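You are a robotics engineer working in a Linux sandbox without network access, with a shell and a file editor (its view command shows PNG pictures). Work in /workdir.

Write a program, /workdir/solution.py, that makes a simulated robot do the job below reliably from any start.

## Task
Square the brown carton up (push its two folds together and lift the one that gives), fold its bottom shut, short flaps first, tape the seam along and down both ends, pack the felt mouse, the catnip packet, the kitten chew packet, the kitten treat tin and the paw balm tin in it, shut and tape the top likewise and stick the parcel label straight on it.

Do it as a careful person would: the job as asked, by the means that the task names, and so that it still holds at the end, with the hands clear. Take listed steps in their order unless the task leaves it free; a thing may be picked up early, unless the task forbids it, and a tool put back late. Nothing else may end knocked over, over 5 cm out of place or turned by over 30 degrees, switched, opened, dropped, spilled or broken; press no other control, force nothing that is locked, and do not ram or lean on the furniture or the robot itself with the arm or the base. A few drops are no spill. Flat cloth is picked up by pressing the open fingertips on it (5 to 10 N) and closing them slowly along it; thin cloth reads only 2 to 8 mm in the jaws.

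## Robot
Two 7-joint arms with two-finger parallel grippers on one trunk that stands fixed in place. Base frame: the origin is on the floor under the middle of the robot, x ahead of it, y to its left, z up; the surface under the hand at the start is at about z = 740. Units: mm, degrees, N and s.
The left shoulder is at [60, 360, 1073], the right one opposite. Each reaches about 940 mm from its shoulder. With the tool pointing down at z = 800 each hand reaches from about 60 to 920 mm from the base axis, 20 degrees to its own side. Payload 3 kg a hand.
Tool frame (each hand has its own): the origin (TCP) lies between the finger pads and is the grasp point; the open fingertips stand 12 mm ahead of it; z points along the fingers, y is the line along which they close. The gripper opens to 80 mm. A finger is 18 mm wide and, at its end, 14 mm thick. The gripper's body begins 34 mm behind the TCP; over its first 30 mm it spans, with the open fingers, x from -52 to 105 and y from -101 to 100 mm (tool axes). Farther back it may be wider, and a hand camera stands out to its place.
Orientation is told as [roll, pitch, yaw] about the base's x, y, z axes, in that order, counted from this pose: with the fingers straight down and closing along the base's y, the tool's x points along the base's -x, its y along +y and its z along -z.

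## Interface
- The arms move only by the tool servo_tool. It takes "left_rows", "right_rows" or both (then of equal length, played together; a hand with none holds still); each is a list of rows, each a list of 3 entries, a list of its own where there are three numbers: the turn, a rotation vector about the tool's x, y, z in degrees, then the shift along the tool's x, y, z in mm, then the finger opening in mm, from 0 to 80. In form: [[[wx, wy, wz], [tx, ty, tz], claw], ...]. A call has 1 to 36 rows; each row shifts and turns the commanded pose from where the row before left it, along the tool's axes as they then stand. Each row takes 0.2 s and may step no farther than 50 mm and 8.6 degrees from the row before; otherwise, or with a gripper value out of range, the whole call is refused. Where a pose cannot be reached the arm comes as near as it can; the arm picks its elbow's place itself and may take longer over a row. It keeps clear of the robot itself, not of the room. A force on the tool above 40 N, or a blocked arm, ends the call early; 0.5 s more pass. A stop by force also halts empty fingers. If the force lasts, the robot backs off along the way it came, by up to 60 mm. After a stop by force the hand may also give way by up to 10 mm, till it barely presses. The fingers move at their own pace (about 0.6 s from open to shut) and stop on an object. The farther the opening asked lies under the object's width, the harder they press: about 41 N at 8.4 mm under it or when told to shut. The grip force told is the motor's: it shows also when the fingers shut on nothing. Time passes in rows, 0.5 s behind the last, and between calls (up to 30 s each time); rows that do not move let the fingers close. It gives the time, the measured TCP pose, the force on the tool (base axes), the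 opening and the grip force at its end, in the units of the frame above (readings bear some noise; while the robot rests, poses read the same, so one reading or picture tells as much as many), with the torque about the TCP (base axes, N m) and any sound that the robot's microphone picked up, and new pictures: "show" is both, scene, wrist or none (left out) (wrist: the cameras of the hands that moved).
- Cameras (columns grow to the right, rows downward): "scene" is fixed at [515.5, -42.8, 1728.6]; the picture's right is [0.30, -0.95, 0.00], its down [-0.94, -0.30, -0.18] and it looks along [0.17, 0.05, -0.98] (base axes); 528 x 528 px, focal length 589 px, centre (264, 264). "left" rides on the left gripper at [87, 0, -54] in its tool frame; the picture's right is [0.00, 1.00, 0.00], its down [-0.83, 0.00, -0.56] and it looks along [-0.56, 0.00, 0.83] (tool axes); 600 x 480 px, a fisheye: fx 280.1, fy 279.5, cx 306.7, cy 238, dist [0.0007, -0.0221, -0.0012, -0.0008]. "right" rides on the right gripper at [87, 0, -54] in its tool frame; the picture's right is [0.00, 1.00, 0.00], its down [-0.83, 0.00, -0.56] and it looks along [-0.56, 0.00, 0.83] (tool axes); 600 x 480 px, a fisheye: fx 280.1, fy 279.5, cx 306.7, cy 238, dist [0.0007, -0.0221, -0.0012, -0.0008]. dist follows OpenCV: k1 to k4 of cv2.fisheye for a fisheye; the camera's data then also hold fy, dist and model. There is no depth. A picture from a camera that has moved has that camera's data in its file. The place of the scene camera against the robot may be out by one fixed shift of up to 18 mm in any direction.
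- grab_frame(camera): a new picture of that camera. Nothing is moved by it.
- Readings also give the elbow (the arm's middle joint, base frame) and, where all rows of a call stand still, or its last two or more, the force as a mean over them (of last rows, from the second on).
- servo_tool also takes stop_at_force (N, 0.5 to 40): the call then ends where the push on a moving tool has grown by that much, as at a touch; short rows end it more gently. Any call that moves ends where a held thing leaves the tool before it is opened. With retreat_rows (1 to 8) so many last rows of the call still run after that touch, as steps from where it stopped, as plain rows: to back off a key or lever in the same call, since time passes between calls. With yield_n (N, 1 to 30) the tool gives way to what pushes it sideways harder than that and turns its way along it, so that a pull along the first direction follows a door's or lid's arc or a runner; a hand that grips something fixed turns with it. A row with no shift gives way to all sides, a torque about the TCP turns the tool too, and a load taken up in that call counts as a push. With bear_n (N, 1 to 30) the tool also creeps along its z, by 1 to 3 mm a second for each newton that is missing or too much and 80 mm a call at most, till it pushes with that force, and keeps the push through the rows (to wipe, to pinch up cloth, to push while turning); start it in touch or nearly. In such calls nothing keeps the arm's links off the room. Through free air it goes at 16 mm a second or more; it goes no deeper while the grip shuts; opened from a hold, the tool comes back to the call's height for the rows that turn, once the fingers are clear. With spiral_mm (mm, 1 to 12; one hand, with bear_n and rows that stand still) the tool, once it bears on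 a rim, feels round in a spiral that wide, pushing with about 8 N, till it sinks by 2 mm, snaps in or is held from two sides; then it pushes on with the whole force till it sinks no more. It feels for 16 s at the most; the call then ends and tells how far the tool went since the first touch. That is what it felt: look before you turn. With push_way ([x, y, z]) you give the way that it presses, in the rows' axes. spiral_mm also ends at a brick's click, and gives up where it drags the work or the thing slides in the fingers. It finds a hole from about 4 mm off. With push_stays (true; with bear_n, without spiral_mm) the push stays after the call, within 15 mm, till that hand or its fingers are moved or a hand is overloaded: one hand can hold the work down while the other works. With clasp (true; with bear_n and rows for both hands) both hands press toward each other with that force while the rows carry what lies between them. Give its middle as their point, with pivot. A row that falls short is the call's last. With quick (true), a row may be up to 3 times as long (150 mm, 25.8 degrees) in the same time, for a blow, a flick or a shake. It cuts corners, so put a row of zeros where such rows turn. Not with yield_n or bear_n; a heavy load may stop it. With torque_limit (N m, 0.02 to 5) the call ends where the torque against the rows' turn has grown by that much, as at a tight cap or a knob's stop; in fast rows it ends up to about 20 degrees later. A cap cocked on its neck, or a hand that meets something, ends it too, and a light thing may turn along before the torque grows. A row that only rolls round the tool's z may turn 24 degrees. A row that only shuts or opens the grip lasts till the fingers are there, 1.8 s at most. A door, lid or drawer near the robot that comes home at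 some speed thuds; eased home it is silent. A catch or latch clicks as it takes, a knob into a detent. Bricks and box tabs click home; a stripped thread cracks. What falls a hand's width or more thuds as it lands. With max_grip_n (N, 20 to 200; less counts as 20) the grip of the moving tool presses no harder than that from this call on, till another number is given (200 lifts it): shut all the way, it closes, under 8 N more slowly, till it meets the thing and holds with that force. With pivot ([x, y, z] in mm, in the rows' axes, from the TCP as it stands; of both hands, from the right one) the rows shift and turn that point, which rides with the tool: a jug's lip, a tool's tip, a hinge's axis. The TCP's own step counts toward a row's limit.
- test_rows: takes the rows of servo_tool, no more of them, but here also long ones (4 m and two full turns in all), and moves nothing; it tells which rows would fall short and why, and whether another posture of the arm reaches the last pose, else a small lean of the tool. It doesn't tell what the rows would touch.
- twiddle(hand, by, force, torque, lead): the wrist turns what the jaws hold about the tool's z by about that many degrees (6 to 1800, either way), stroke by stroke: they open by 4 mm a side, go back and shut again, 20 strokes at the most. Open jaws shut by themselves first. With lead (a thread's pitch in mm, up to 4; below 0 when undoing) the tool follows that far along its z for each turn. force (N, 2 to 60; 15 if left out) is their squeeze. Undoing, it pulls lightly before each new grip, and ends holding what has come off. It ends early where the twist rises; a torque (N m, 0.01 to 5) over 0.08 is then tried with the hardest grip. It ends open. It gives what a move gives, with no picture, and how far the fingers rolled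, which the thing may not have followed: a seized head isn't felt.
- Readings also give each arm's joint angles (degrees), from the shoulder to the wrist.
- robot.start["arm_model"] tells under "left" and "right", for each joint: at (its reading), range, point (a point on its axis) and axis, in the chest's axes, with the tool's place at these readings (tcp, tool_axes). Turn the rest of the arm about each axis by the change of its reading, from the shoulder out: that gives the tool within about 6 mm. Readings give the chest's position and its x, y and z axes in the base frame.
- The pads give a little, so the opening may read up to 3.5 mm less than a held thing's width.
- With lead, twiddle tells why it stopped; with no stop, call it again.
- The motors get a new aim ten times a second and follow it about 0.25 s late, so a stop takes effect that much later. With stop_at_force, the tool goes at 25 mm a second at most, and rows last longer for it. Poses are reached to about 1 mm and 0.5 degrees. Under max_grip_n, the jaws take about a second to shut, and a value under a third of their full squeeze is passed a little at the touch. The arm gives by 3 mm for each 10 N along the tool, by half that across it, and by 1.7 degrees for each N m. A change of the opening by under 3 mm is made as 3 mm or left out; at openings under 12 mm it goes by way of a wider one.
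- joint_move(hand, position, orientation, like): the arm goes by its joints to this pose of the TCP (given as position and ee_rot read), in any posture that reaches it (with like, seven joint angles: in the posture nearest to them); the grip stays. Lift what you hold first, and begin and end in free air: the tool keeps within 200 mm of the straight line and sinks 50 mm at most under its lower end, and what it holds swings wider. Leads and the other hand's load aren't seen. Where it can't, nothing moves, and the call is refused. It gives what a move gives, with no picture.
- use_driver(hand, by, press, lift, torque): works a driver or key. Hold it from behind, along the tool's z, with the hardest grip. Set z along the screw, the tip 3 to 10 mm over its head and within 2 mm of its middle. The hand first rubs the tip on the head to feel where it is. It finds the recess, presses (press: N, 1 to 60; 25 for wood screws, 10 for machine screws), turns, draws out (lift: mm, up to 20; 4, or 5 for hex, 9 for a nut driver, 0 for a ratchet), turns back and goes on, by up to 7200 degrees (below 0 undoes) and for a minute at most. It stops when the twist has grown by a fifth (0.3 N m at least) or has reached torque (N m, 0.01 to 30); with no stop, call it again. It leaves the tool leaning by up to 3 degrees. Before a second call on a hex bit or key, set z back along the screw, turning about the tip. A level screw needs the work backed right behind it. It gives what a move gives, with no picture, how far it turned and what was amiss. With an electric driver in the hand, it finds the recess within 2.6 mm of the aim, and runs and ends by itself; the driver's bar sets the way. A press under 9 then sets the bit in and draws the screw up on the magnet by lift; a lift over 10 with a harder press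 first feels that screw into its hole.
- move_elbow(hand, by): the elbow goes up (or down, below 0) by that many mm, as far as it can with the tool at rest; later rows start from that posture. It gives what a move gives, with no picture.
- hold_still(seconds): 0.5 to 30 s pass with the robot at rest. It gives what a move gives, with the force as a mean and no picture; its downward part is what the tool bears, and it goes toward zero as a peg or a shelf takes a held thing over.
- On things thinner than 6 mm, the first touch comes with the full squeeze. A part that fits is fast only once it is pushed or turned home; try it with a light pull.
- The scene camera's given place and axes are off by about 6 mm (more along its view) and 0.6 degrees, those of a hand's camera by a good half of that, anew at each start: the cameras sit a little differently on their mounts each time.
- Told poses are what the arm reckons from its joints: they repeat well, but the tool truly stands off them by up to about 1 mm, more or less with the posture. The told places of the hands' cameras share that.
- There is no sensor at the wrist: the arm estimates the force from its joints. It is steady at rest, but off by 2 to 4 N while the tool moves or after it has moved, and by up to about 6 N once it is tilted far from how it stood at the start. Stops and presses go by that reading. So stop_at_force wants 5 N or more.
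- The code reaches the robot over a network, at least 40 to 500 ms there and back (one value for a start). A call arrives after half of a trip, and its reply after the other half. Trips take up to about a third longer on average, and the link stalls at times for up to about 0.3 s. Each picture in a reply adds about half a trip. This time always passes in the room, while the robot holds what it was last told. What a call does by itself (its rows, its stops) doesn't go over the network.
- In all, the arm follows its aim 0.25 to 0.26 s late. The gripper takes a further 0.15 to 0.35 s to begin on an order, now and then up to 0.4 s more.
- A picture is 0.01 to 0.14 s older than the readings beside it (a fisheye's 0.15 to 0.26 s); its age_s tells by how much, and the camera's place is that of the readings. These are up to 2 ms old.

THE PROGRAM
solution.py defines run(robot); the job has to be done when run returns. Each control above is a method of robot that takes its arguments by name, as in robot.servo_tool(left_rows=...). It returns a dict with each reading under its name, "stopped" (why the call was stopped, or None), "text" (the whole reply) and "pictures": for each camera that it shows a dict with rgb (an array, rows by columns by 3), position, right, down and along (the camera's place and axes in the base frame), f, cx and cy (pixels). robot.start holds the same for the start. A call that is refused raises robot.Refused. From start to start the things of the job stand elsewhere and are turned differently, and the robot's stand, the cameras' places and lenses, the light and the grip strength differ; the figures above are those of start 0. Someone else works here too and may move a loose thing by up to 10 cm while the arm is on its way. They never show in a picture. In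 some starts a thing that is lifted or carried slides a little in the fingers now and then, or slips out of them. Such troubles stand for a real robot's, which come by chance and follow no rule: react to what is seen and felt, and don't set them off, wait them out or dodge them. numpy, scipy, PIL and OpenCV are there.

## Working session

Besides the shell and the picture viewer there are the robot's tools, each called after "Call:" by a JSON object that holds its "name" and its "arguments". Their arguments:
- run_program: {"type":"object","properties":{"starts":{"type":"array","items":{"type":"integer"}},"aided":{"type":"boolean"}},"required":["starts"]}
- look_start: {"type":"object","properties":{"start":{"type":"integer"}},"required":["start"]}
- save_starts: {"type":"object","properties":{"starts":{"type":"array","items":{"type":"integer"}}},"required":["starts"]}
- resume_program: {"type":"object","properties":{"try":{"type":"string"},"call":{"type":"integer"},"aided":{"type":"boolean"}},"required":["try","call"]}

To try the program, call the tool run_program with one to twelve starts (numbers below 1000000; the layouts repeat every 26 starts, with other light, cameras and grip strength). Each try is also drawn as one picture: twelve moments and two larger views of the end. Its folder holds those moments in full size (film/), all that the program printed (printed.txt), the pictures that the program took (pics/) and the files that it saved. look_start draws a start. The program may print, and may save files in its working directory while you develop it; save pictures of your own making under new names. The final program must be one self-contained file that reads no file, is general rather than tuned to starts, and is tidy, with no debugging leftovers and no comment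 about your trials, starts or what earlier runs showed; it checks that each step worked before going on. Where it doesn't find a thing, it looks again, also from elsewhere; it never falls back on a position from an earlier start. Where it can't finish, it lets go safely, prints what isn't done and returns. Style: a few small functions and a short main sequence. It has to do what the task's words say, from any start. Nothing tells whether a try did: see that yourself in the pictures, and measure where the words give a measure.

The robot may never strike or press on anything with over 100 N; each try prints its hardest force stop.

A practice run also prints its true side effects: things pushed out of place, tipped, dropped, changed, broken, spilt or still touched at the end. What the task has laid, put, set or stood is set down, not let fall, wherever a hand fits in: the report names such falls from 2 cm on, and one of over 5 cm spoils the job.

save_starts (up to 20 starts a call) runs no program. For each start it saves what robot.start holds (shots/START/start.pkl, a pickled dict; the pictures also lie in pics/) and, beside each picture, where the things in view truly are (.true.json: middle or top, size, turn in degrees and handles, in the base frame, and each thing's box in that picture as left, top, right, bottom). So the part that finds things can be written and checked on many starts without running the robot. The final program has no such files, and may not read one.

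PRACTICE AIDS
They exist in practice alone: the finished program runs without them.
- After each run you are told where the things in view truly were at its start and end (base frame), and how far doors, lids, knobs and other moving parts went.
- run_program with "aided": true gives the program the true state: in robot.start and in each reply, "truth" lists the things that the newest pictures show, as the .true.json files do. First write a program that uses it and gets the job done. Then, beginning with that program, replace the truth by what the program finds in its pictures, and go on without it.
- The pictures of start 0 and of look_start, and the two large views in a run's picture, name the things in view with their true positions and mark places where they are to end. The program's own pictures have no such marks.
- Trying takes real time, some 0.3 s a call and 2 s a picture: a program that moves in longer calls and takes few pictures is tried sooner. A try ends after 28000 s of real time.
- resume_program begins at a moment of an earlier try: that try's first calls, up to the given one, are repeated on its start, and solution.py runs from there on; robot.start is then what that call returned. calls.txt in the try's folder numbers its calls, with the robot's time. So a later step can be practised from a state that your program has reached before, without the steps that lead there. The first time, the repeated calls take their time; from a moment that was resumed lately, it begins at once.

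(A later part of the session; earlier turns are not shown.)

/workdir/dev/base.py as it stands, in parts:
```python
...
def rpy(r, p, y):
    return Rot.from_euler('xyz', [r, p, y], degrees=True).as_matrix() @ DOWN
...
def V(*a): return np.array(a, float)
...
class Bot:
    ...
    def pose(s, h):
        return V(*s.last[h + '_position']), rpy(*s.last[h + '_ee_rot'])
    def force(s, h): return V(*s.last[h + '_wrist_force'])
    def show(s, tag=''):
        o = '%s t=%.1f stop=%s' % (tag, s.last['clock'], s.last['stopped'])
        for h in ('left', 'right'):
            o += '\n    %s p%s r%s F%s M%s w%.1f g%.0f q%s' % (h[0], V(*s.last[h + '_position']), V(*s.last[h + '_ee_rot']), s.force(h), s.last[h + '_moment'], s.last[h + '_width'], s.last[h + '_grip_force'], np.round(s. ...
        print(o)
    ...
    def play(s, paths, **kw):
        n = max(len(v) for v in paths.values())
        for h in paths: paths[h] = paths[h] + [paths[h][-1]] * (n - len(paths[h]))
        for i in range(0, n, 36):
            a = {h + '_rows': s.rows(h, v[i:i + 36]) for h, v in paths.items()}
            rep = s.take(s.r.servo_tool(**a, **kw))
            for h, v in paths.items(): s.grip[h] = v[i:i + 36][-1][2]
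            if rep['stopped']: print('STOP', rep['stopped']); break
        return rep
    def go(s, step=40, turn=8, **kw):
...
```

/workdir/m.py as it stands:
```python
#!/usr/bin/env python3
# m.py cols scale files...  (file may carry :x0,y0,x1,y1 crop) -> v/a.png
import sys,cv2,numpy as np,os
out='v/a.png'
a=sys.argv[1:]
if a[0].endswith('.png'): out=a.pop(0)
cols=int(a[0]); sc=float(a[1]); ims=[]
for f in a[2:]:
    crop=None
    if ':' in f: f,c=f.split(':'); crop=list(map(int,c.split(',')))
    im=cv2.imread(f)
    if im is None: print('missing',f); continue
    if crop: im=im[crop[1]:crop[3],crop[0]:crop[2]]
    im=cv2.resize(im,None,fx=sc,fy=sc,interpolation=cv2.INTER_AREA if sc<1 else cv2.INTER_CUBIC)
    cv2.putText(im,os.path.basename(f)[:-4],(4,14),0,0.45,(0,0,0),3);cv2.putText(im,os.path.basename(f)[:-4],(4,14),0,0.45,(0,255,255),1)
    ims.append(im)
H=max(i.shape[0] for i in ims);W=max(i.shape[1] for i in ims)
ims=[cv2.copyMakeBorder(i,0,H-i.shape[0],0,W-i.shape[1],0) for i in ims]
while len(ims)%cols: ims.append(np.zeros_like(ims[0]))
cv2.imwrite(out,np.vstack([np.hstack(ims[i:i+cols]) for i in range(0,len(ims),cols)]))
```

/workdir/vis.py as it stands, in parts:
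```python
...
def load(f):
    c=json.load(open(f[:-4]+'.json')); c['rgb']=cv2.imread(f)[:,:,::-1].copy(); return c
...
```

View /workdir/runs/004_start0/film.png

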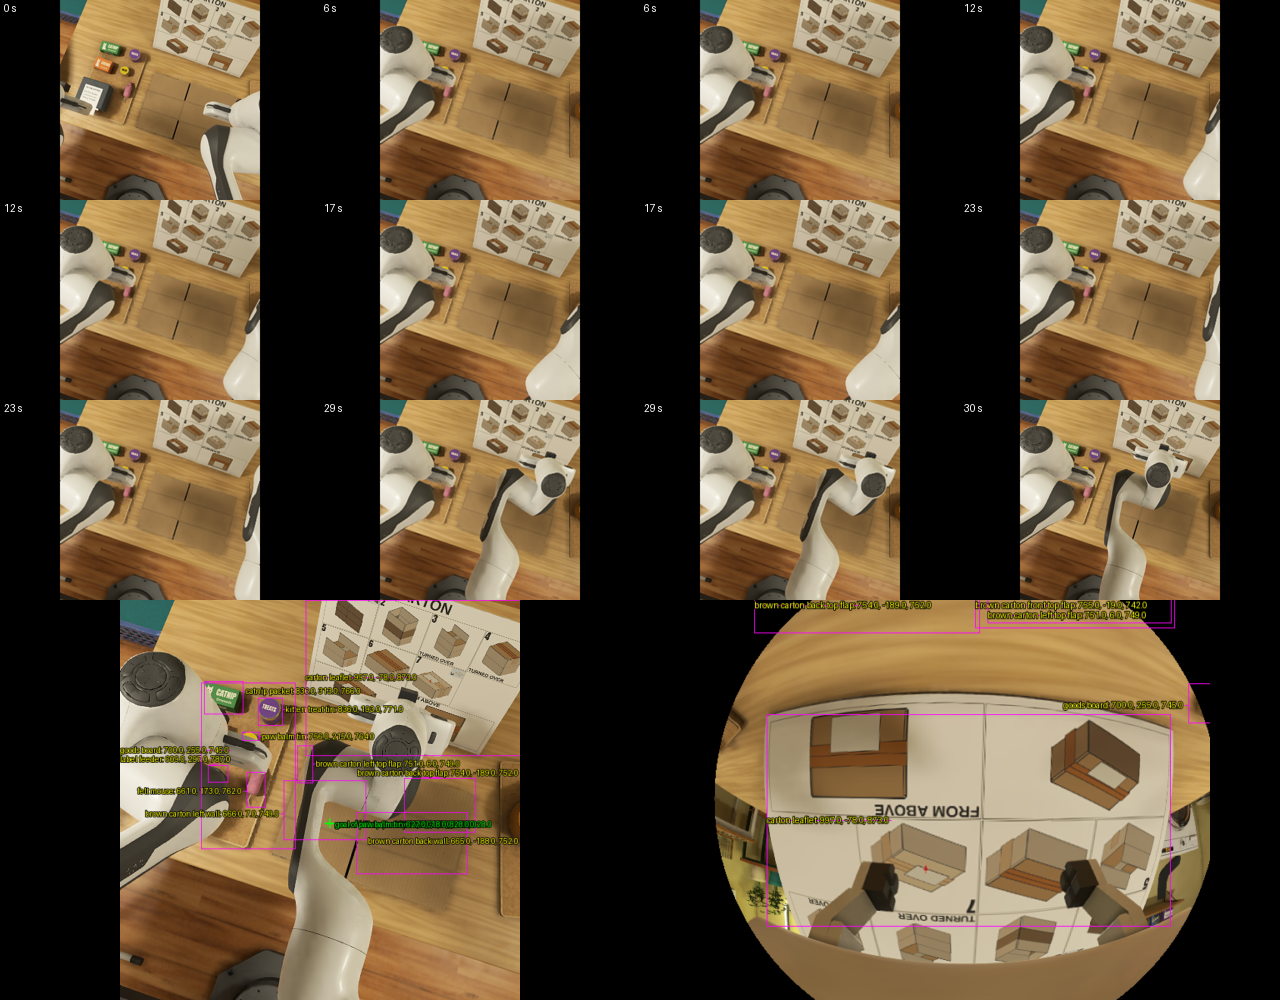

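Call:
{"name": "save_starts", "arguments": {"starts": [26,52,78,104,130,156,182,208,234,260,286,312]}}

```text
shots/26: start.pkl, pics/000_scene.true.json, pics/000_right.true.json, pics/000_left.true.json
shots/52: start.pkl, pics/000_scene.true.json, pics/000_right.true.json, pics/000_left.true.json
shots/78: start.pkl, pics/000_scene.true.json, pics/000_right.true.json, pics/000_left.true.json
shots/104: start.pkl, pics/000_scene.true.json, pics/000_right.true.json, pics/000_left.true.json
shots/130: start.pkl, pics/000_scene.true.json, pics/000_right.true.json, pics/000_left.true.json
shots/156: start.pkl, pics/000_scene.true.json, pics/000_right.true.json, pics/000_left.true.json
shots/182: start.pkl, pics/000_scene.true.json, pics/000_right.true.json, pics/000_left.true.json
shots/208: start.pkl, pics/000_scene.true.json, pics/000_right.true.json, pics/000_left.true.json
shots/234: start.pkl, pics/000_scene.true.json, pics/000_right.true.json, pics/000_left.true.json
shots/260: start.pkl, pics/000_scene.true.json, pics/000_right.true.json, pics/000_left.true.json
shots/286: start.pkl, pics/000_scene.true.json, pics/000_right.true.json, pics/000_left.true.json
shots/312: start.pkl, pics/000_scene.true.json, pics/000_right.true.json, pics/000_left.true.json
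```

```bash
cd /workdir; python3 -c "
import cv2,numpy as np,pickle
ims=[]
for i in range(26,313,26):
    s=pickle.load(open(f'shots/{i}/start.pkl','rb')); print(i,s['pictures']['scene']['position'],s['left_position'],s['pictures']['left']['f'],s['pictures']['left']['cx'],s['pictures']['left']['rgb'].shape,s['pictures']['right']['f'])
    im=cv2.resize(cv2.imread(f'shots/{i}/pics/000_scene.png'),(300,300),interpolation=cv2.INTER_AREA); cv2.putText(im,str(i),(5,20),0,.7,(0,255,255),2); ims.append(im)
cv2.imwrite('v/a.png',np.vstack([np.hstack(ims[i*4:i*4+4]) for i in range(3)]))
"
```

```text
26 [ 442.   722.2 1314.3] [514.1, 288.5, 1058.9] 280.1 306.7 (480, 600, 3) 280.1
52 [ 361.8  976.9 1550. ] [497.4, 246.2, 1028.3] 280.1 306.7 (480, 600, 3) 280.1
78 [ 131.4 -839.3 1521. ] [547.8, 278.2, 1061.8] 280.1 306.7 (480, 600, 3) 280.1
104 [ 483.8  220.1 1708.8] [562.8, 365.9, 991.0] 280.1 306.7 (480, 600, 3) 280.1
130 [ 485.9  672.1 1408.1] [417.1, 313.5, 1050.0] 280.1 306.7 (480, 600, 3) 280.1
156 [ 466.   538.4 1540.6] [471.3, 234.2, 1033.3] 280.1 306.7 (480, 600, 3) 280.1
182 [ 513.5 -511.  1528.2] [570.5, 371.3, 1022.3] 280.1 306.7 (480, 600, 3) 280.1
208 [ 327.8 -532.4 1432.8] [528.6, 356.6, 1030.8] 280.1 306.7 (480, 600, 3) 280.1
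234 [  -3.2 1188.7 1763.5] [503.5, 293.0, 1092.3] 280.1 306.7 (480, 600, 3) 280.1
260 [ 353.6 -614.3 1344.6] [574.0, 346.6, 1004.3] 280.1 306.7 (480, 600, 3) 280.1
286 [ 350.   946.1 1589. ] [489.1, 323.8, 1076.1] 280.1 306.7 (480, 600, 3) 280.1
312 [ 447.4 -477.  1546.1] [545.0, 410.1, 1007.8] 280.1 306.7 (480, 600, 3) 280.1
```

View /workdir/v/a.png

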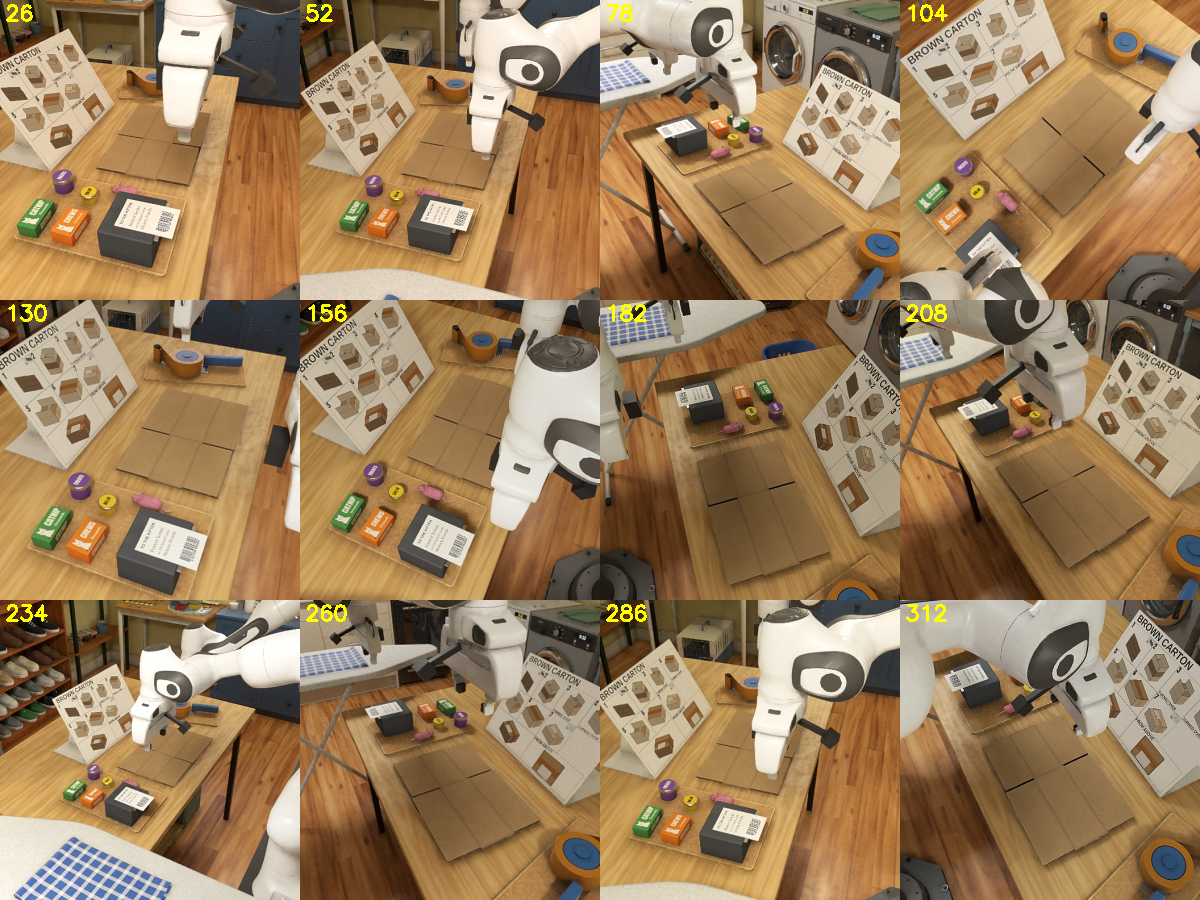

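```bash
cd /workdir; cat >> dev/base.py <<'E'
def truth(b, tag=''):
    T = {e['name']: e for e in b.last.get('truth', [])}
    o = []
    for k, e in T.items():
        if k == 'brown carton': o.append('C%s y%d t%d' % ([int(v) for v in e['centre']], e['yaw'], e['tilt']))
        elif k.startswith('brown carton') and 'now' in e: o.append('%s:%d' % (''.join(w[0] for w in k.split()[2:]).upper(), e['now']))
        elif 'gun' in k and 'board' not in k: o.append('G%s y%d t%d' % ([int(v) for v in e['centre']], e['yaw'], e['tilt']))
    print(tag, 'TRUE', ' '.join(sorted(o)))
    return T
def brief(b, tag=''):
    print(tag, 't=%.0f' % b.last['clock'], *['%s%s F%s' % (h[0], b.pose(h)[0], b.force(h)) for h in ('left', 'right')], b.last['stopped'] or '')
E
cat > dev/e1.py <<'E'
def run(robot):
    b = Bot(robot)
    RL, RR = rpy(0, 0, -90), rpy(0, 0, 90)
    x = 665.5
    b.go(left=([x, 112, 900], RL, 50), right=([x, -318, 900], RR, 50))
    b.go(left=([x, 112, 765], RL, 50), right=([x, -318, 765], RR, 50)); b.show()
    b.go(left=([x, 112, 745],), stop_at_force=6, step=3); brief(b)
    print(b.last['text'])
    b.go(left=(None,)); brief(b)
    b.go(left=(None,)); brief(b)
    b.go(left=([x, 112, 753.5],), right=([x, -318, 753.5],), step=3, show='wrist'); brief(b); truth(b)
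    b.go(left=([x, 101, 753.5],), step=3); brief(b)
    b.go(right=([x, -290, 753.5],), step=2, stop_at_force=6, show='wrist'); brief(b); truth(b)
    yc = b.pose('right')[0][1]
    def arc(a):
        a = np.radians(a); return V(x, yc + 170 * (1 - np.cos(a)), 753.5 + 170 * np.sin(a) - 4)
    for a0, a1 in [(2, 12), (12, 30), (30, 50)]:
        b.play({'right': [(arc(a), RR, 50) for a in np.arange(a0 + 1, a1 + .1, 1 if a1 < 20 else 2)]}, show='both'); brief(b); truth(b)
E
cat dev/base.py dev/e1.py > solution.py
```

```text
(no output)
```

Call:
{"name": "run_program", "arguments": {"starts": [104], "aided": true}}

```text
start 104: the program ran to its end; ended at 26 s after 11 calls; force stops 1, the hardest at 43 N; side effects: none; picture: runs/006_start104/film.png
truly, at the start (base frame, mm): brown carton middle [666.0, -18.0, 742.0], turned -90.0 degrees; felt mouse middle [661.0, 173.0, 762.0], turned 0.0 degrees; brown carton inside top [627.0, -18.0, 828.0], turned -90.0 degrees; catnip packet middle [836.0, 313.0, 766.0], turned -88.0 degrees; kitten chew packet middle [752.0, 315.0, 767.0], turned -93.0 degrees; kitten treat tin middle [836.0, 193.0, 771.0], turned -90.0 degrees; paw balm tin middle [756.0, 215.0, 764.0], turned -90.0 degrees; parcel label middle [583.0, 297.0, 825.0], turned -90.0 degrees; label feeder middle [609.0, 297.0, 787.0], turned -90.0 degrees; goods board middle [700.0, 255.0, 745.0], turned -90.0 degrees; brown carton back bottom flap middle [576.0, -188.0, 752.0], turned to 0.0 degrees (shut 90.0, open 0.0); brown carton front bottom flap middle [577.0, -18.0, 742.0], turned to 0.0 degrees (shut 90.0, open 0.0); brown carton left bottom flap middle [581.0, 7.0, 749.0], turned to 0.0 degrees (shut 90.0, open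 0.0); brown carton back wall middle [665.0, -188.0, 752.0], turned to 178.0 degrees (shut 90.0, open 0.0); brown carton left wall middle [666.0, 7.0, 749.0], turned to 2.0 degrees (shut 90.0, open 0.0); tea towel middle [450.0, 702.0, 882.0], its own corners [[283.0, 815.0, 880.0], [285.0, 811.0, 882.0], [292.0, 812.0, 883.0], [296.0, 812.0, 886.0]], 27% lying open
truly, at the end (base frame, mm): brown carton middle [666.0, 0.0, 742.0], turned -90.0 degrees; felt mouse middle [661.0, 173.0, 762.0], turned 0.0 degrees; brown carton inside top [626.0, 0.0, 828.0], turned -90.0 degrees; catnip packet middle [836.0, 313.0, 766.0], turned -88.0 degrees; kitten chew packet middle [752.0, 315.0, 767.0], turned -93.0 degrees; kitten treat tin middle [836.0, 193.0, 771.0], turned -90.0 degrees; paw balm tin middle [756.0, 215.0, 764.0], turned -90.0 degrees; parcel label middle [583.0, 297.0, 825.0], turned -90.0 degrees; brown carton left wall middle [666.0, 25.0, 749.0], turned to 2.0 degrees (shut 90.0, open 0.0); brown carton left top flap middle [751.0, 25.0, 748.0], turned to 0.3 degrees (shut 90.0, open 0.0); brown carton left bottom flap middle [581.0, 25.0, 748.0], turned to 0.3 degrees (shut 90.0, open 0.0); goods board middle [700.0, 255.0, 745.0], turned -90.0 degrees; brown carton right wall middle [666.0, -195.0, 745.0], turned to 2.0 degrees (shut 90.0, open 0.0); brown carton front top flap middle [754.0, 0.0, 742.0], turned to 0.0 degrees (shut 90.0, open 0.0); brown carton front bottom flap middle [577.0, 0.0, 742.0], turned to 0.0 degrees (shut 90.0, open 0.0); brown carton back wall middle [666.0, -170.0, 752.0], turned to 178.0 degrees (shut 90.0, open 0.0)
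truly, parts that move: brown carton back bottom flap turns from 90 (shut) to 0 (open) degrees: 0 at the start, 0 to 0 on the way, 0 at the end; brown carton front bottom flap turns from 90 (shut) to 0 (open) degrees: 0 at the start, 0 to 0 on the way, 0 at the end; brown carton left bottom flap turns from 90 (shut) to 0 (open) degrees: 0 at the start, 0 to 0.3 on the way, 0.3 at the end; brown carton back wall turns from 90 (shut) to 0 (open) degrees: 178 at the start, 178 to 178 on the way, 178 at the end; brown carton left wall turns from 90 (shut) to 0 (open) degrees: 2 at the start, 2 to 2 on the way, 2 at the end; brown carton left top flap turns from 90 (shut) to 0 (open) degrees: 0 at the start, 0 to 0.3 on the way, 0.3 at the end; brown carton back top flap turns from 90 (shut) to 0 (open) degrees: 0 at the start, 0 to 0 on the way, 0 at the end; brown carton right wall turns from 90 (shut) to 0 (open) degrees: 2 at the start, 2 to 2 on the way, 2 at the end
2, -0.01, 0.22]
left_width: 49.9
left_grip_force: 0.1
left_joint angles: [11.2, 46.9, 11.5, 100.0, -14.8, 34.7, -58.5]
left_elbow: [337.0, 288.1, 1230.2]
right_position: [666.6, -318.5, 764.5]
right_ee_rot: [-0.2, 0.1, 90.0]
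right_wrist_force: [-1.2, 0.1, 0.9]
right_moment: [-0.11, -0.12, -0.05]
right_width: 49.9
right_grip_force: 0.0
right_joint angles: [3.2, 38.7, 0.7, 112.5, -1.1, 28.5, -85.3]
right_elbow: [322.0, -344.1, 1268.0]
left joints allow a turn about the tool's z of: [170.0, -210.0]
chest position: [0.1, -0.1, 1073.0]
chest axes: [[1.0, 0.0, 0.0], [0.0, 1.0, 0.0], [0.0, 0.0, 1.0]]
stopped in row 6 (left hand): the force on the tool changed by as much as was asked; the commanded pose now lies on the row's line, as far along as the tool got
 t=8 l[665.6 112.  752.6] F[-0.4  0.5  0. ] r[ 666.6 -318.5  764.5] F[-1.4  0.1  1. ] 
 t=9 l[665.5 112.  752.6] F[-0.2  0.8 -0.1] r[ 666.6 -318.5  764.5] F[-1.3  0.3  1. ] 
 t=11 l[665.4 112.  753.8] F[-0.3  0.6 -0.5] r[ 665.4 -317.9  754.1] F[-0.6  0.3  0.6] 
 TRUE BW:178 C[666, -18, 742] y-90 t0 LBF:0 LTF:0 LW:2 RBF:0 RTF:0 RW:2
 t=13 l[664.6 101.4 752.7] F[ 0.6 -2.2 -0.9] r[ 665.4 -318.   754.2] F[-0.5  0.2  0.7] 
STOP stopped in row 11 (right hand): the force on the tool changed by as much as was asked; the commanded pose now lies on the row's line, as far along as the tool got
 t=16 l[665.1 103.6 753. ] F[ 0.  -1.9 -0.7] r[ 665.5 -303.6  754. ] F[-1.5 -0.5  1.6] stopped in row 11 (right hand): the force on the tool changed by as much as was asked; the commanded pose now lies on the row's line, as far along as the tool got
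 TRUE BW:178 C[666, -15, 742] y-90 t0 FBF:0 LBF:0 LTF:0 LW:2 RBF:0 RTF:0 RW:2
 t=19 l[665.2 104.8 752.9] F[-0.2  0.1 -0.9] r[ 665.3 -301.5  784.7] F[-0.9 -2.2  0.8] 
 TRUE BW:178 C[666, -14, 750] y-90 t4 FBF:0 LBF:0 LTF:0 LW:2 RBF:0 RTF:0 RW:2
 t=22 l[666.2 110.2 752.8] F[-2.4 11.7  1.1] r[ 666.  -289.   832.4] F[ -1.8 -16.    2.5] 
 TRUE BW:178 C[665, -7, 763] y-90 t11 FTF:0 LBF:0 LTF:0 LW:2 RBF:0 RTF:0 RW:2
STOP stopped in row 9 (right hand): the force on the tool passed its limit at 43 N (the readings are from after the stop); the commanded pose is now the measured one
 t=26 l[667.3 118.9 752.7] F[ 0.4 -2.7  0.3] r[ 666.8 -266.8  871.5] F[-0.6  0.6  0.8] stopped in row 9 (right hand): the force on the tool passed its limit at 43 N (the readings are from after the stop); the commanded pose is now the measured one
 TRUE BW:178 C[666, -1, 752] y-90 t3 FBF:0 FTF:0 LBF:0 LTF:0 LW:2 RW:2
```

```bash
cd /workdir; P=runs/006_start104/pics; ls $P | grep png | tr '\n' ' '; ./m.py v/a.png 2 2.2 $P/008_left.png:130,160,490,440 $P/008_right.png:130,160,490,440 $P/010_left.png:130,160,490,440 $P/010_right.png:130,160,490,440
```

```text
000_left.png 000_right.png 000_scene.png 007_left.png 007_right.png 010_right.png 011_right.png 011_scene.png 012_right.png 012_scene.png 013_right.png 013_scene.png missing runs/006_start104/pics/008_left.png
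missing runs/006_start104/pics/008_right.png
missing runs/006_start104/pics/010_left.png[ WARN:0@0.008] global loadsave.cpp:275 findDecoder imread_('runs/006_start104/pics/008_left.png'): can't open/read file: check file path/integrity
[ WARN:0@0.008] global loadsave.cpp:275 findDecoder imread_('runs/006_start104/pics/008_right.png'): can't open/read file: check file path/integrity
[ WARN:0@0.008] global loadsave.cpp:275 findDecoder imread_('runs/006_start104/pics/010_left.png'): can't open/read file: check file path/integrity
```

View /workdir/v/a.png

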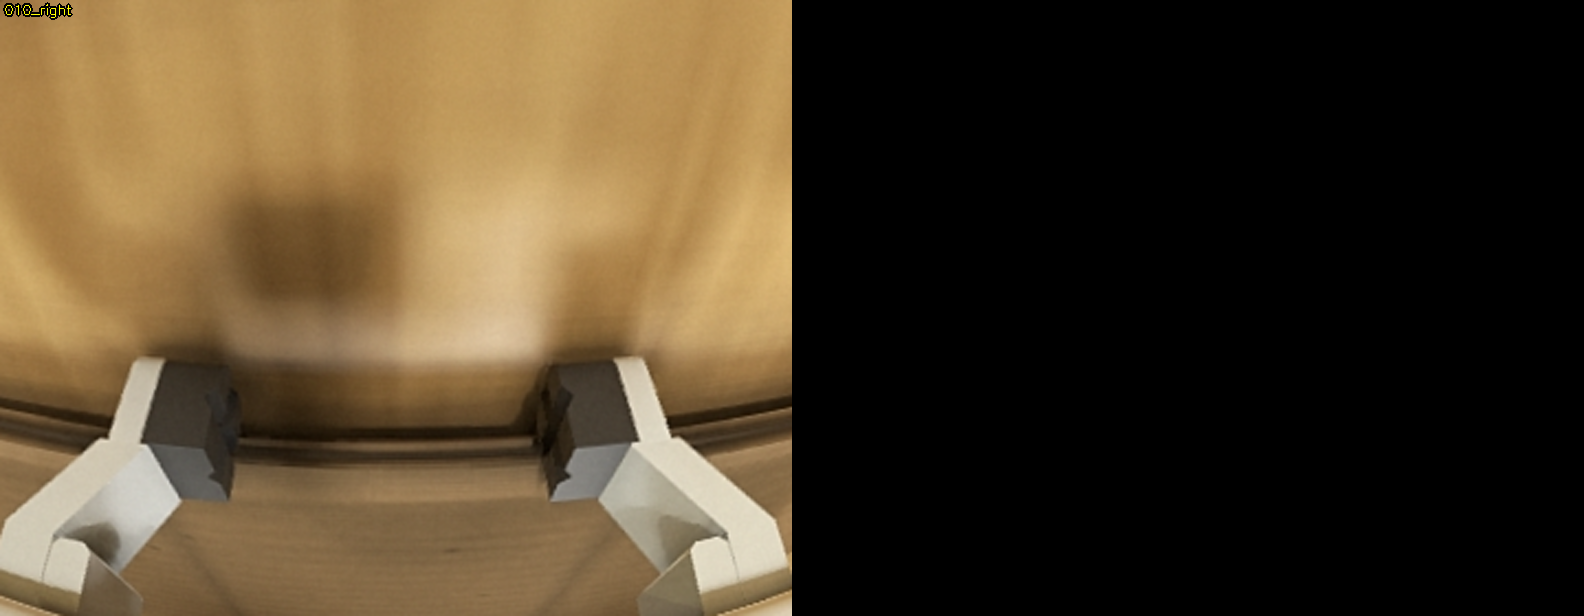

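```bash
cd /workdir; python3 - <<'E'
s=open('dev/base.py').read()
s=s.replace("if rep['stopped']: print('STOP', rep['stopped']); break","if rep['stopped']: break")
s=s.replace("b.last['stopped'] or '')","(b.last['stopped'] or '')[:70])")
open('dev/base.py','w').write(s)
E
cat > dev/e1.py <<'E'
def run(robot):
    b = Bot(robot)
    RL, RR = rpy(0, 0, -90), rpy(0, 0, 90)
    x = 665.5
    b.go(left=([x, 112, 900], RL, 50), right=([x, -318, 900], RR, 50))
    b.go(left=([x, 112, 765], RL, 50), right=([x, -318, 765], RR, 50))
    b.go(left=([x, 112, 753.5],), right=([x, -318, 753.5],), step=3)
    b.go(left=([x, 101, 753.5],), right=([x, -306, 753.5],), step=3); brief(b)
    def push(F, dz, n):
        p, R = b.pose('right')
        b.play({'right': [(p + V(0, 0, dz * (k + 1) / n), R, 50) for k in range(n)]}, bear_n=F, push_way=[-1, 0, 0], show='wrist'); brief(b, 'F%d dz%d' % (F, dz)); truth(b)
    push(10, 0, 10)
    push(20, 0, 10)
    push(29, 0, 10)
    push(29, 3, 10)
    push(29, 6, 10)
    push(25, 15, 10)
    push(15, 20, 10)
    print(b.last['text'][-400:])
E
cat dev/base.py dev/e1.py > solution.py
```

```text
(no output)
```

Call:
{"name": "run_program", "arguments": {"starts": [104], "aided": true}}

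```text
start 104: the program ran to its end; ended at 31 s after 11 calls; force stops 0; side effects: gift right is still touched; gift left is still touched; picture: runs/007_start104/film.png
truly, at the start (base frame, mm): brown carton middle [666.0, -18.0, 742.0], turned -90.0 degrees; felt mouse middle [661.0, 173.0, 762.0], turned 0.0 degrees; brown carton inside top [627.0, -18.0, 828.0], turned -90.0 degrees; catnip packet middle [836.0, 313.0, 766.0], turned -88.0 degrees; kitten chew packet middle [752.0, 315.0, 767.0], turned -93.0 degrees; kitten treat tin middle [836.0, 193.0, 771.0], turned -90.0 degrees; paw balm tin middle [756.0, 215.0, 764.0], turned -90.0 degrees; parcel label middle [583.0, 297.0, 825.0], turned -90.0 degrees; label feeder middle [609.0, 297.0, 787.0], turned -90.0 degrees; goods board middle [700.0, 255.0, 745.0], turned -90.0 degrees; brown carton back bottom flap middle [576.0, -188.0, 752.0], turned to 0.0 degrees (shut 90.0, open 0.0); brown carton front bottom flap middle [577.0, -18.0, 742.0], turned to 0.0 degrees (shut 90.0, open 0.0); brown carton left bottom flap middle [581.0, 7.0, 749.0], turned to 0.0 degrees (shut 90.0, open 0.0); brown carton back wall middle [665.0, -188.0, 752.0], turned to 178.0 degrees (shut 90.0, open 0.0); brown carton left wall middle [666.0, 7.0, 749.0], turned to 2.0 degrees (shut 90.0, open 0.0); tea towel middle [450.0, 702.0, 882.0], its own corners [[283.0, 815.0, 880.0], [285.0, 811.0, 882.0], [292.0, 812.0, 883.0], [296.0, 812.0, 886.0]], 27% lying open
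truly, at the end (base frame, mm): brown carton middle [665.0, -10.0, 742.0], turned -90.0 degrees; felt mouse middle [661.0, 173.0, 762.0], turned 0.0 degrees; brown carton inside top [626.0, -10.0, 828.0], turned -90.0 degrees; catnip packet middle [836.0, 313.0, 766.0], turned -88.0 degrees; kitten chew packet middle [752.0, 315.0, 767.0], turned -93.0 degrees; kitten treat tin middle [836.0, 193.0, 771.0], turned -90.0 degrees; paw balm tin middle [756.0, 215.0, 764.0], turned -90.0 degrees; parcel label middle [583.0, 297.0, 825.0], turned -90.0 degrees; brown carton left wall middle [665.0, 19.0, 771.0], turned to 17.6 degrees (shut 90.0, open 0.0); brown carton right wall middle [666.0, -202.0, 768.0], turned to 17.6 degrees (shut 90.0, open 0.0); brown carton back wall middle [666.0, -172.0, 797.0], turned to 162.4 degrees (shut 90.0, open 0.0); brown carton left top flap middle [750.0, 20.0, 771.0], turned to 0.0 degrees (shut 90.0, open 0.0); brown carton left bottom flap middle [580.0, 19.0, 771.0], turned to 0.0 degrees (shut 90.0, open 0.0); brown carton right bottom flap middle [581.0, -202.0, 767.0], turned to -0.0 degrees (shut 90.0, open 0.0); brown carton right top flap middle [751.0, -202.0, 767.0], turned to -0.0 degrees (shut 90.0, open 0.0); brown carton front top flap middle [754.0, -10.0, 742.0], turned to 0.0 degrees (shut 90.0, open 0.0)
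truly, parts that move: brown carton back bottom flap turns from 90 (shut) to 0 (open) degrees: 0 at the start, 0 to 0 on the way, 0 at the end; brown carton front bottom flap turns from 90 (shut) to 0 (open) degrees: 0 at the start, 0 to 0 on the way, 0 at the end; brown carton left bottom flap turns from 90 (shut) to 0 (open) degrees: 0 at the start, 0 to 0 on the way, 0 at the end; brown carton back wall turns from 90 (shut) to 0 (open) degrees: 178 at the start, 162.4 to 178 on the way, 162.4 at the end; brown carton left wall turns from 90 (shut) to 0 (open) degrees: 2 at the start, 2 to 17.6 on the way, 17.6 at the end; brown carton left top flap turns from 90 (shut) to 0 (open) degrees: 0 at the start, 0 to 0 on the way, 0 at the end; brown carton back top flap turns from 90 (shut) to 0 (open) degrees: 0 at the start, 0 to 0 on the way, 0 at the end; brown carton front top flap turns from 90 (shut) to 0 (open) degrees: 0 at the start, 0 to 0 on the way, 0 at the end
 t=9 l[665.2 102.  753.4] F[ 0.  -0.1 -0.7] r[ 665.1 -305.8  753.8] F[-1.9 -1.2  2.1] 
F10 dz0 t=12 l[666.4 105.6 753.5] F[-1.4  7.2 -2.3] r[ 666.  -301.7  753.5] F[  0.2 -10.1   0.3] 
 TRUE BW:178 C[667, -13, 742] y-90 t0 FBF:0 LBF:0 LTF:0 LW:2 RBF:0 RTF:0 RW:2
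F20 dz0 t=15 l[667.1 110.2 753.4] F[-1.6 14.4  0.2] r[ 666.1 -296.7  753.8] F[  0.2 -18.7   2.1] 
 TRUE BW:178 C[667, -8, 742] y-90 t0 FBF:0 LBF:0 LTF:0 LW:2 RBF:0 RTF:0 RW:2
F29 dz0 t=18 l[668.1 114.8 753. ] F[-1.3 23.2  1.8] r[ 666.2 -291.8  753.9] F[ -0.5 -28.1   4.6] 
 TRUE BW:178 C[667, -3, 742] y-90 t0 LBF:0 LTF:0 LW:2 RBF:0 RTF:0 RW:2
F29 dz3 t=21 l[668.1 116.1 752.7] F[-1.2 25.2  1.7] r[ 666.2 -290.7  755.3] F[ -1.3 -28.    1.5] 
 TRUE BW:177 C[666, -2, 742] y-90 t0 LBF:0 LTF:0 LW:2 RBF:0 RTF:0 RW:2
F29 dz6 t=24 l[668.1 116.4 752.8] F[-1.4 25.7  1.9] r[ 665.9 -290.   761.8] F[ -1.7 -27.2   1.2] 
 TRUE BW:175 C[666, -2, 742] y-90 t0 LBF:0 LTF:0 LW:4 RBF:0 RTF:0 RW:4
F25 dz15 t=27 l[668.1 114.7 753.2] F[-1.1 23.   1.3] r[ 665.8 -290.2  777.1] F[ -0.7 -25.3   5. ] 
 TRUE BW:169 C[666, -4, 742] y-90 t0 LBF:0 LTF:0 LW:10 RBF:0 RTF:0 RW:10
F15 dz20 t=30 l[667.  109.2 753.2] F[ 0.  16.1 -0.8] r[ 665.8 -291.4  798.1] F[ -0.5 -12.5   4.3] 
 TRUE BW:162 C[665, -10, 742] y-90 t0 FTF:0 LBF:0 LTF:0 LW:17 RBF:0 RTF:0 RW:17
.1, 0.5, 89.9]
right_wrist_force: [-0.5, -12.5, 4.3]
right_moment: [-0.3, -0.07, -0.11]
right_width: 49.9
right_grip_force: 0.0
right_joint angles: [5.5, 34.6, 1.0, 113.2, -2.0, 32.2, -81.9]
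right_elbow: [306.0, -334.9, 1286.1]
right joints allow a turn about the tool's z of: [240.0, -160.0]
chest position: [-0.0, -0.1, 1073.0]
chest axes: [[1.0, 0.0, 0.0001], [0.0, 1.0, 0.0], [-0.0001, 0.0, 1.0]]
```

```bash
cd /workdir; cat > dev/base.py <<'E'
import numpy as np, cv2, pickle
from scipy.spatial.transform import Rotation as Rot
np.set_printoptions(precision=1, suppress=True, linewidth=200)
DOWN = np.diag([-1.0, 1.0, -1.0])
HANDS = ('left', 'right')
def V(*a): return np.array(a, float)
X, Y, Z = np.eye(3)
def unit(v): v = np.asarray(v, float); return v / np.linalg.norm(v)
def rot(axis, deg): return Rot.from_rotvec(unit(axis) * np.radians(deg)).as_matrix()
def rpy(r, p, y): return Rot.from_euler('xyz', [r, p, y], degrees=True).as_matrix() @ DOWN
def to_rpy(R): return Rot.from_matrix(R @ DOWN).as_euler('xyz', degrees=True)
def axes(z, x):
    z = unit(z); x = np.asarray(x, float); x = unit(x - z * (x @ z))
    return np.column_stack([x, np.cross(z, x), z])
def sind(a): return np.sin(np.radians(a))
def cosd(a): return np.cos(np.radians(a))
def line(a, b, n):
    rv = Rot.from_matrix(a[1].T @ b[1]).as_rotvec()
    return [(a[0] + (b[0] - a[0]) * k / n, a[1] @ Rot.from_rotvec(rv * k / n).as_matrix()) for k in range(1, n + 1)]
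def steps(a, b, step, turn):
    return max(1, int(np.ceil(np.linalg.norm(b[0] - a[0]) / step - 1e-6)), int(np.ceil(np.degrees(Rot.from_matrix(a[1].T @ b[1]).magnitude()) / turn - 1e-6)))
class Bot:
    def __init__(s, robot):
        s.r = robot; s.last = dict(robot.start); s.claw = {h: min(80, s.last[h + '_width']) for h in HANDS}
        s.aim = {h: s.pose(h) for h in HANDS}; s.n = 0
    def take(s, rep):
        s.last.update(rep); s.n += 1
        t = rep.get('text', '').split('chest axes')[-1].split('\n', 1)
        if len(t) > 1 and t[1].strip(): print('   #%d NOTE' % s.n, t[1].strip()[:260])
        return rep
    def pose(s, h): return V(*s.last[h + '_position']), rpy(*s.last[h + '_ee_rot'])
    def force(s, h): return V(*s.last[h + '_wrist_force'])
    def sync(s, *hs):
        for h in hs or HANDS: s.aim[h] = s.pose(h)
    def show(s, tag='', hs=HANDS):
        o = '%s #%d t=%.1f' % (tag, s.n, s.last['clock'])
        for h in hs:
            o += '\n    %s p%s r%s F%s M%s w%.1f g%.0f q%s' % (h[0], V(*s.last[h + '_position']), V(*s.last[h + '_ee_rot']), s.force(h), s.last[h + '_moment'], s.last[h + '_width'], s.last[h + '_grip_force'], np.round(s.last[h + '_joint angles']))
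        print(o)
    def play(s, paths, **kw):
        n = max(len(v) for v in paths.values())
        paths = {h: v + [v[-1]] * (n - len(v)) for h, v in paths.items()}
        for i in range(0, n, 36):
            a = {}
            for h, v in paths.items():
                rows = a[h + '_rows'] = []
                p, R = s.aim[h]
                for e in v[i:i + 36]:
                    q, Q = e[:2]
                    if len(e) > 2: s.claw[h] = e[2]
                    rows.append([Rot.from_matrix(R.T @ Q).as_rotvec(degrees=True).tolist(), (R.T @ (q - p)).tolist(), float(s.claw[h])])
                    p, R = q, Q
                s.aim[h] = (p, R)
            k = dict(kw)
            if i + 36 < n: k.pop('show', None)
            rep = s.take(s.r.servo_tool(**a, **k))
            if rep['stopped'] or 'bear_n' in kw or 'short' in rep['text']: s.sync(*paths)
            if rep['stopped'] or 'short' in rep['text']: break
        return rep
    def go(s, step=40, turn=8, free=True, **kw):
        tg = {h: kw.pop(h) for h in HANDS if h in kw}
        if free: s.sync(*tg)
        end = {}
        for h, t in tg.items():
            p, R = s.aim[h]
            end[h] = (p if t[0] is None else V(*t[0]), R if len(t) < 2 or t[1] is None else t[1])
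            if len(t) > 2: s.claw[h] = t[2]
        n = max(steps(s.aim[h], end[h], step, turn) for h in tg)
        return s.play({h: line(s.aim[h], end[h], n) for h in tg}, **kw)
    def by(s, free=False, **kw):
        for h in HANDS:
            if h in kw:
                if free: s.sync(h)
                kw[h] = (s.aim[h][0] + V(*kw[h]),)
        return s.go(free=False, **kw)
    def jump(s, h, p, R, like=None):
        kw = {'like': [float(v) for v in like]} if like is not None else {}
        s.take(s.r.joint_move(hand=h, position=[float(v) for v in p], orientation=to_rpy(R).tolist(), **kw)); s.sync(h)
    def pic(s, cam):
        rep = s.r.grab_frame(camera=cam); s.n += 1
        if 'truth' in rep: s.last['truth'] = rep['truth']
        return rep['pictures'][cam]
def truth(b, tag=''):
    T = {e['name']: e for e in b.last.get('truth', [])}
    o = []
    for k, e in T.items():
        if k == 'brown carton': o.append('C%s y%d t%d' % ([int(v) for v in e['centre']], e['yaw'], e['tilt']))
        elif k.startswith('brown carton') and 'now' in e: o.append('%s:%.0f' % (''.join(w[0] for w in k.split()[2:]).upper(), e['now']))
        elif 'gun' in k and 'board' not in k: o.append('G%s y%d t%d' % ([int(v) for v in e['centre']], e['yaw'], e['tilt']))
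    print(tag, 'TRUE', ' '.join(sorted(o)))
    return T
def brief(b, tag=''):
    print(tag, '#%d t=%.0f' % (b.n, b.last['clock']), *['%s%s F%s' % (h[0], b.pose(h)[0], b.force(h)) for h in HANDS])
E
cat > kin.py <<'E'
import numpy as np, pickle
from scipy.spatial.transform import Rotation as Rot
AM=pickle.load(open('/workdir/shots/0/start.pkl','rb'))['arm_model']
CH=np.array([0,0,1073.])
def skew(a): return np.array([[0,-a[2],a[1]],[a[2],0,-a[0]],[-a[1],a[0],0]])
class Arm:
    def __init__(s,h):
        m=AM[h]; s.at=np.array(m['at']); s.rng=np.array(m['range']); s.pt=np.array(m['point'])+CH; s.ax=np.array(m['axis']); s.ax/=np.linalg.norm(s.ax,axis=1)[:,None]
        s.tcp=np.array(m['tcp'])+CH; u,_,vt=np.linalg.svd(np.array(m['tool_axes']).T); s.R=u@vt; s.K=[skew(a) for a in s.ax]; s.K2=[k@k for k in s.K]
    def fk(s,q):
        R=np.eye(3);t=np.zeros(3);P=[];A=[]
        for i,d in enumerate(np.radians(q-s.at)):
            P.append(R@s.pt[i]+t);A.append(R@s.ax[i])
            E=np.eye(3)+np.sin(d)*s.K[i]+(1-np.cos(d))*s.K2[i]
            t=t+R@(s.pt[i]-E@s.pt[i]);R=R@E
        return R@s.tcp+t,R@s.R,np.array(P),np.array(A)
    def ik(s,p,R,q0,it=60,centre=0.0):
        q=np.array(q0,float); mid=s.rng.mean(1); half=(s.rng[:,1]-s.rng[:,0])/2
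        for k in range(it):
            a,B,P,A=s.fk(q); e=np.r_[(p-a)/300,Rot.from_matrix(R@B.T).as_rotvec()]
            if np.linalg.norm(e)<2e-4 and (centre==0 or k>it-10): break
            J=np.vstack([np.cross(A,a-P).T/300,A.T]); Ji=J.T@np.linalg.inv(J@J.T+1e-4*np.eye(6))
            dq=Ji@e
            if centre and k<it-10: dq+=(np.eye(7)-Ji@J)@(-centre*((q-mid)/half)**5)
            dq=np.degrees(dq); dq*=min(1,15/(np.abs(dq).max()+1e-9)); q=np.clip(q+dq,s.rng[:,0],s.rng[:,1])
        a,B,P,A=s.fk(q)
        return q,np.linalg.norm(p-a)+300*Rot.from_matrix(R@B.T).magnitude()
    def margin(s,q): return min((q-s.rng[:,0]).min(),(s.rng[:,1]-q).min())
ARM={h:Arm(h) for h in ('left','right')}
if __name__=='__main__':
    print(ARM['left'].fk(np.array([11.2, 46.9, 11.5, 100.0, -14.8, 34.7, -58.5]))[:2]); print(ARM['right'].fk(np.array([3.2, 38.7, 0.7, 112.5, -1.1, 28.5, -85.3]))[:2])
E
python3 kin.py
cat > dev/e1.py <<'E'
def run(robot):
    b = Bot(robot)
    RL, RR = rpy(0, 0, -90), rpy(0, 0, 90)
    x = 665.5
    b.go(left=([x, 112, 900], RL, 50), right=([x, -318, 900], RR, 50))
    b.go(left=([x, 112, 765], RL, 50), right=([x, -318, 765], RR, 50))
    b.go(left=([x, 101, 753.5],), right=([x, -306, 753.5],), step=3); brief(b)
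    def push(F, dz, n):
        p, R = b.aim['right']
        b.play({'right': [(p + V(0, 0, dz * (k + 1) / n), R, 50) for k in range(n)]}, bear_n=F, push_way=[-1, 0, 0], show='wrist'); brief(b, 'F%d dz%d' % (F, dz)); truth(b)
    push(29, 0, 10)
    push(29, 12, 15)
    push(15, 15, 10)
    push(6, 15, 10)
    A = V(x, 92, 744); B = A - 220 * Y
    def arc(a, shift=0): return B + V(0, -170 * cosd(a) - 9 - 4 * sind(a) + shift, 170 * sind(a) + 2)
    b.play({'right': [(arc(a), RR) for a in np.arange(18, 55.1, 2)]}, show='wrist'); brief(b, 'arc'); truth(b)
    b.by(right=[0, -15, 0], step=3, show='wrist'); brief(b, 'back'); truth(b)
    b.by(right=[0, 15, 0], step=3, show='wrist'); brief(b, 'again'); truth(b)
    # slide right together, tilt the left hand
    b.by(right=[0, -90, 0], left=[0, -90, 0], step=8, show='wrist'); brief(b, 'slid'); truth(b)
    B = B - 90 * Y; A = A - 90 * Y
    L = []
    an = np.arange(56, 104.1, 2)
    for a in an:
        t = np.interp(a, [54, 100], [0, 38]); h = np.interp(a, [54, 70, 100], [2, 8, 40]); R = rot(X, -t) @ RL
        tip = A + V(0, -h * cosd(a) + 4 * sind(a), h * sind(a) + 4 * cosd(a) - 4)
        L.append((tip - R @ V(-9, 0, 12), R))
    for i, j in [(0, 10), (10, 18), (18, 25)]:
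        b.play({'right': [(arc(a), RR) for a in an[i:j]], 'left': L[i:j]}, show='wrist'); brief(b, 'arc %d' % an[j - 1]); truth(b)
    b.by(right=[0, -60, 0], left=[0, 20, 0], step=4, show='both'); brief(b, 'back'); truth(b)
    b.take(robot.hold_still(seconds=10)); b.pic('right'); truth(b)
E
cat dev/base.py dev/e1.py > solution.py
```

```text
(array([665.19658054, 112.84779467, 751.86286068]), array([[-2.20378962e-03,  9.99995836e-01, -1.86291119e-03],
       [ 9.99997450e-01,  2.20470389e-03,  4.88867147e-04],
       [ 4.92972279e-04, -1.86182908e-03, -9.99998145e-01]]))
(array([ 666.81176183, -318.26008323,  764.70850218]), array([[ 2.92102507e-04, -9.99985629e-01,  5.35326599e-03],
       [-9.99999259e-01, -2.98422741e-04, -1.17987077e-03],
       [ 1.18145135e-03, -5.35291738e-03, -9.99984975e-01]]))
```

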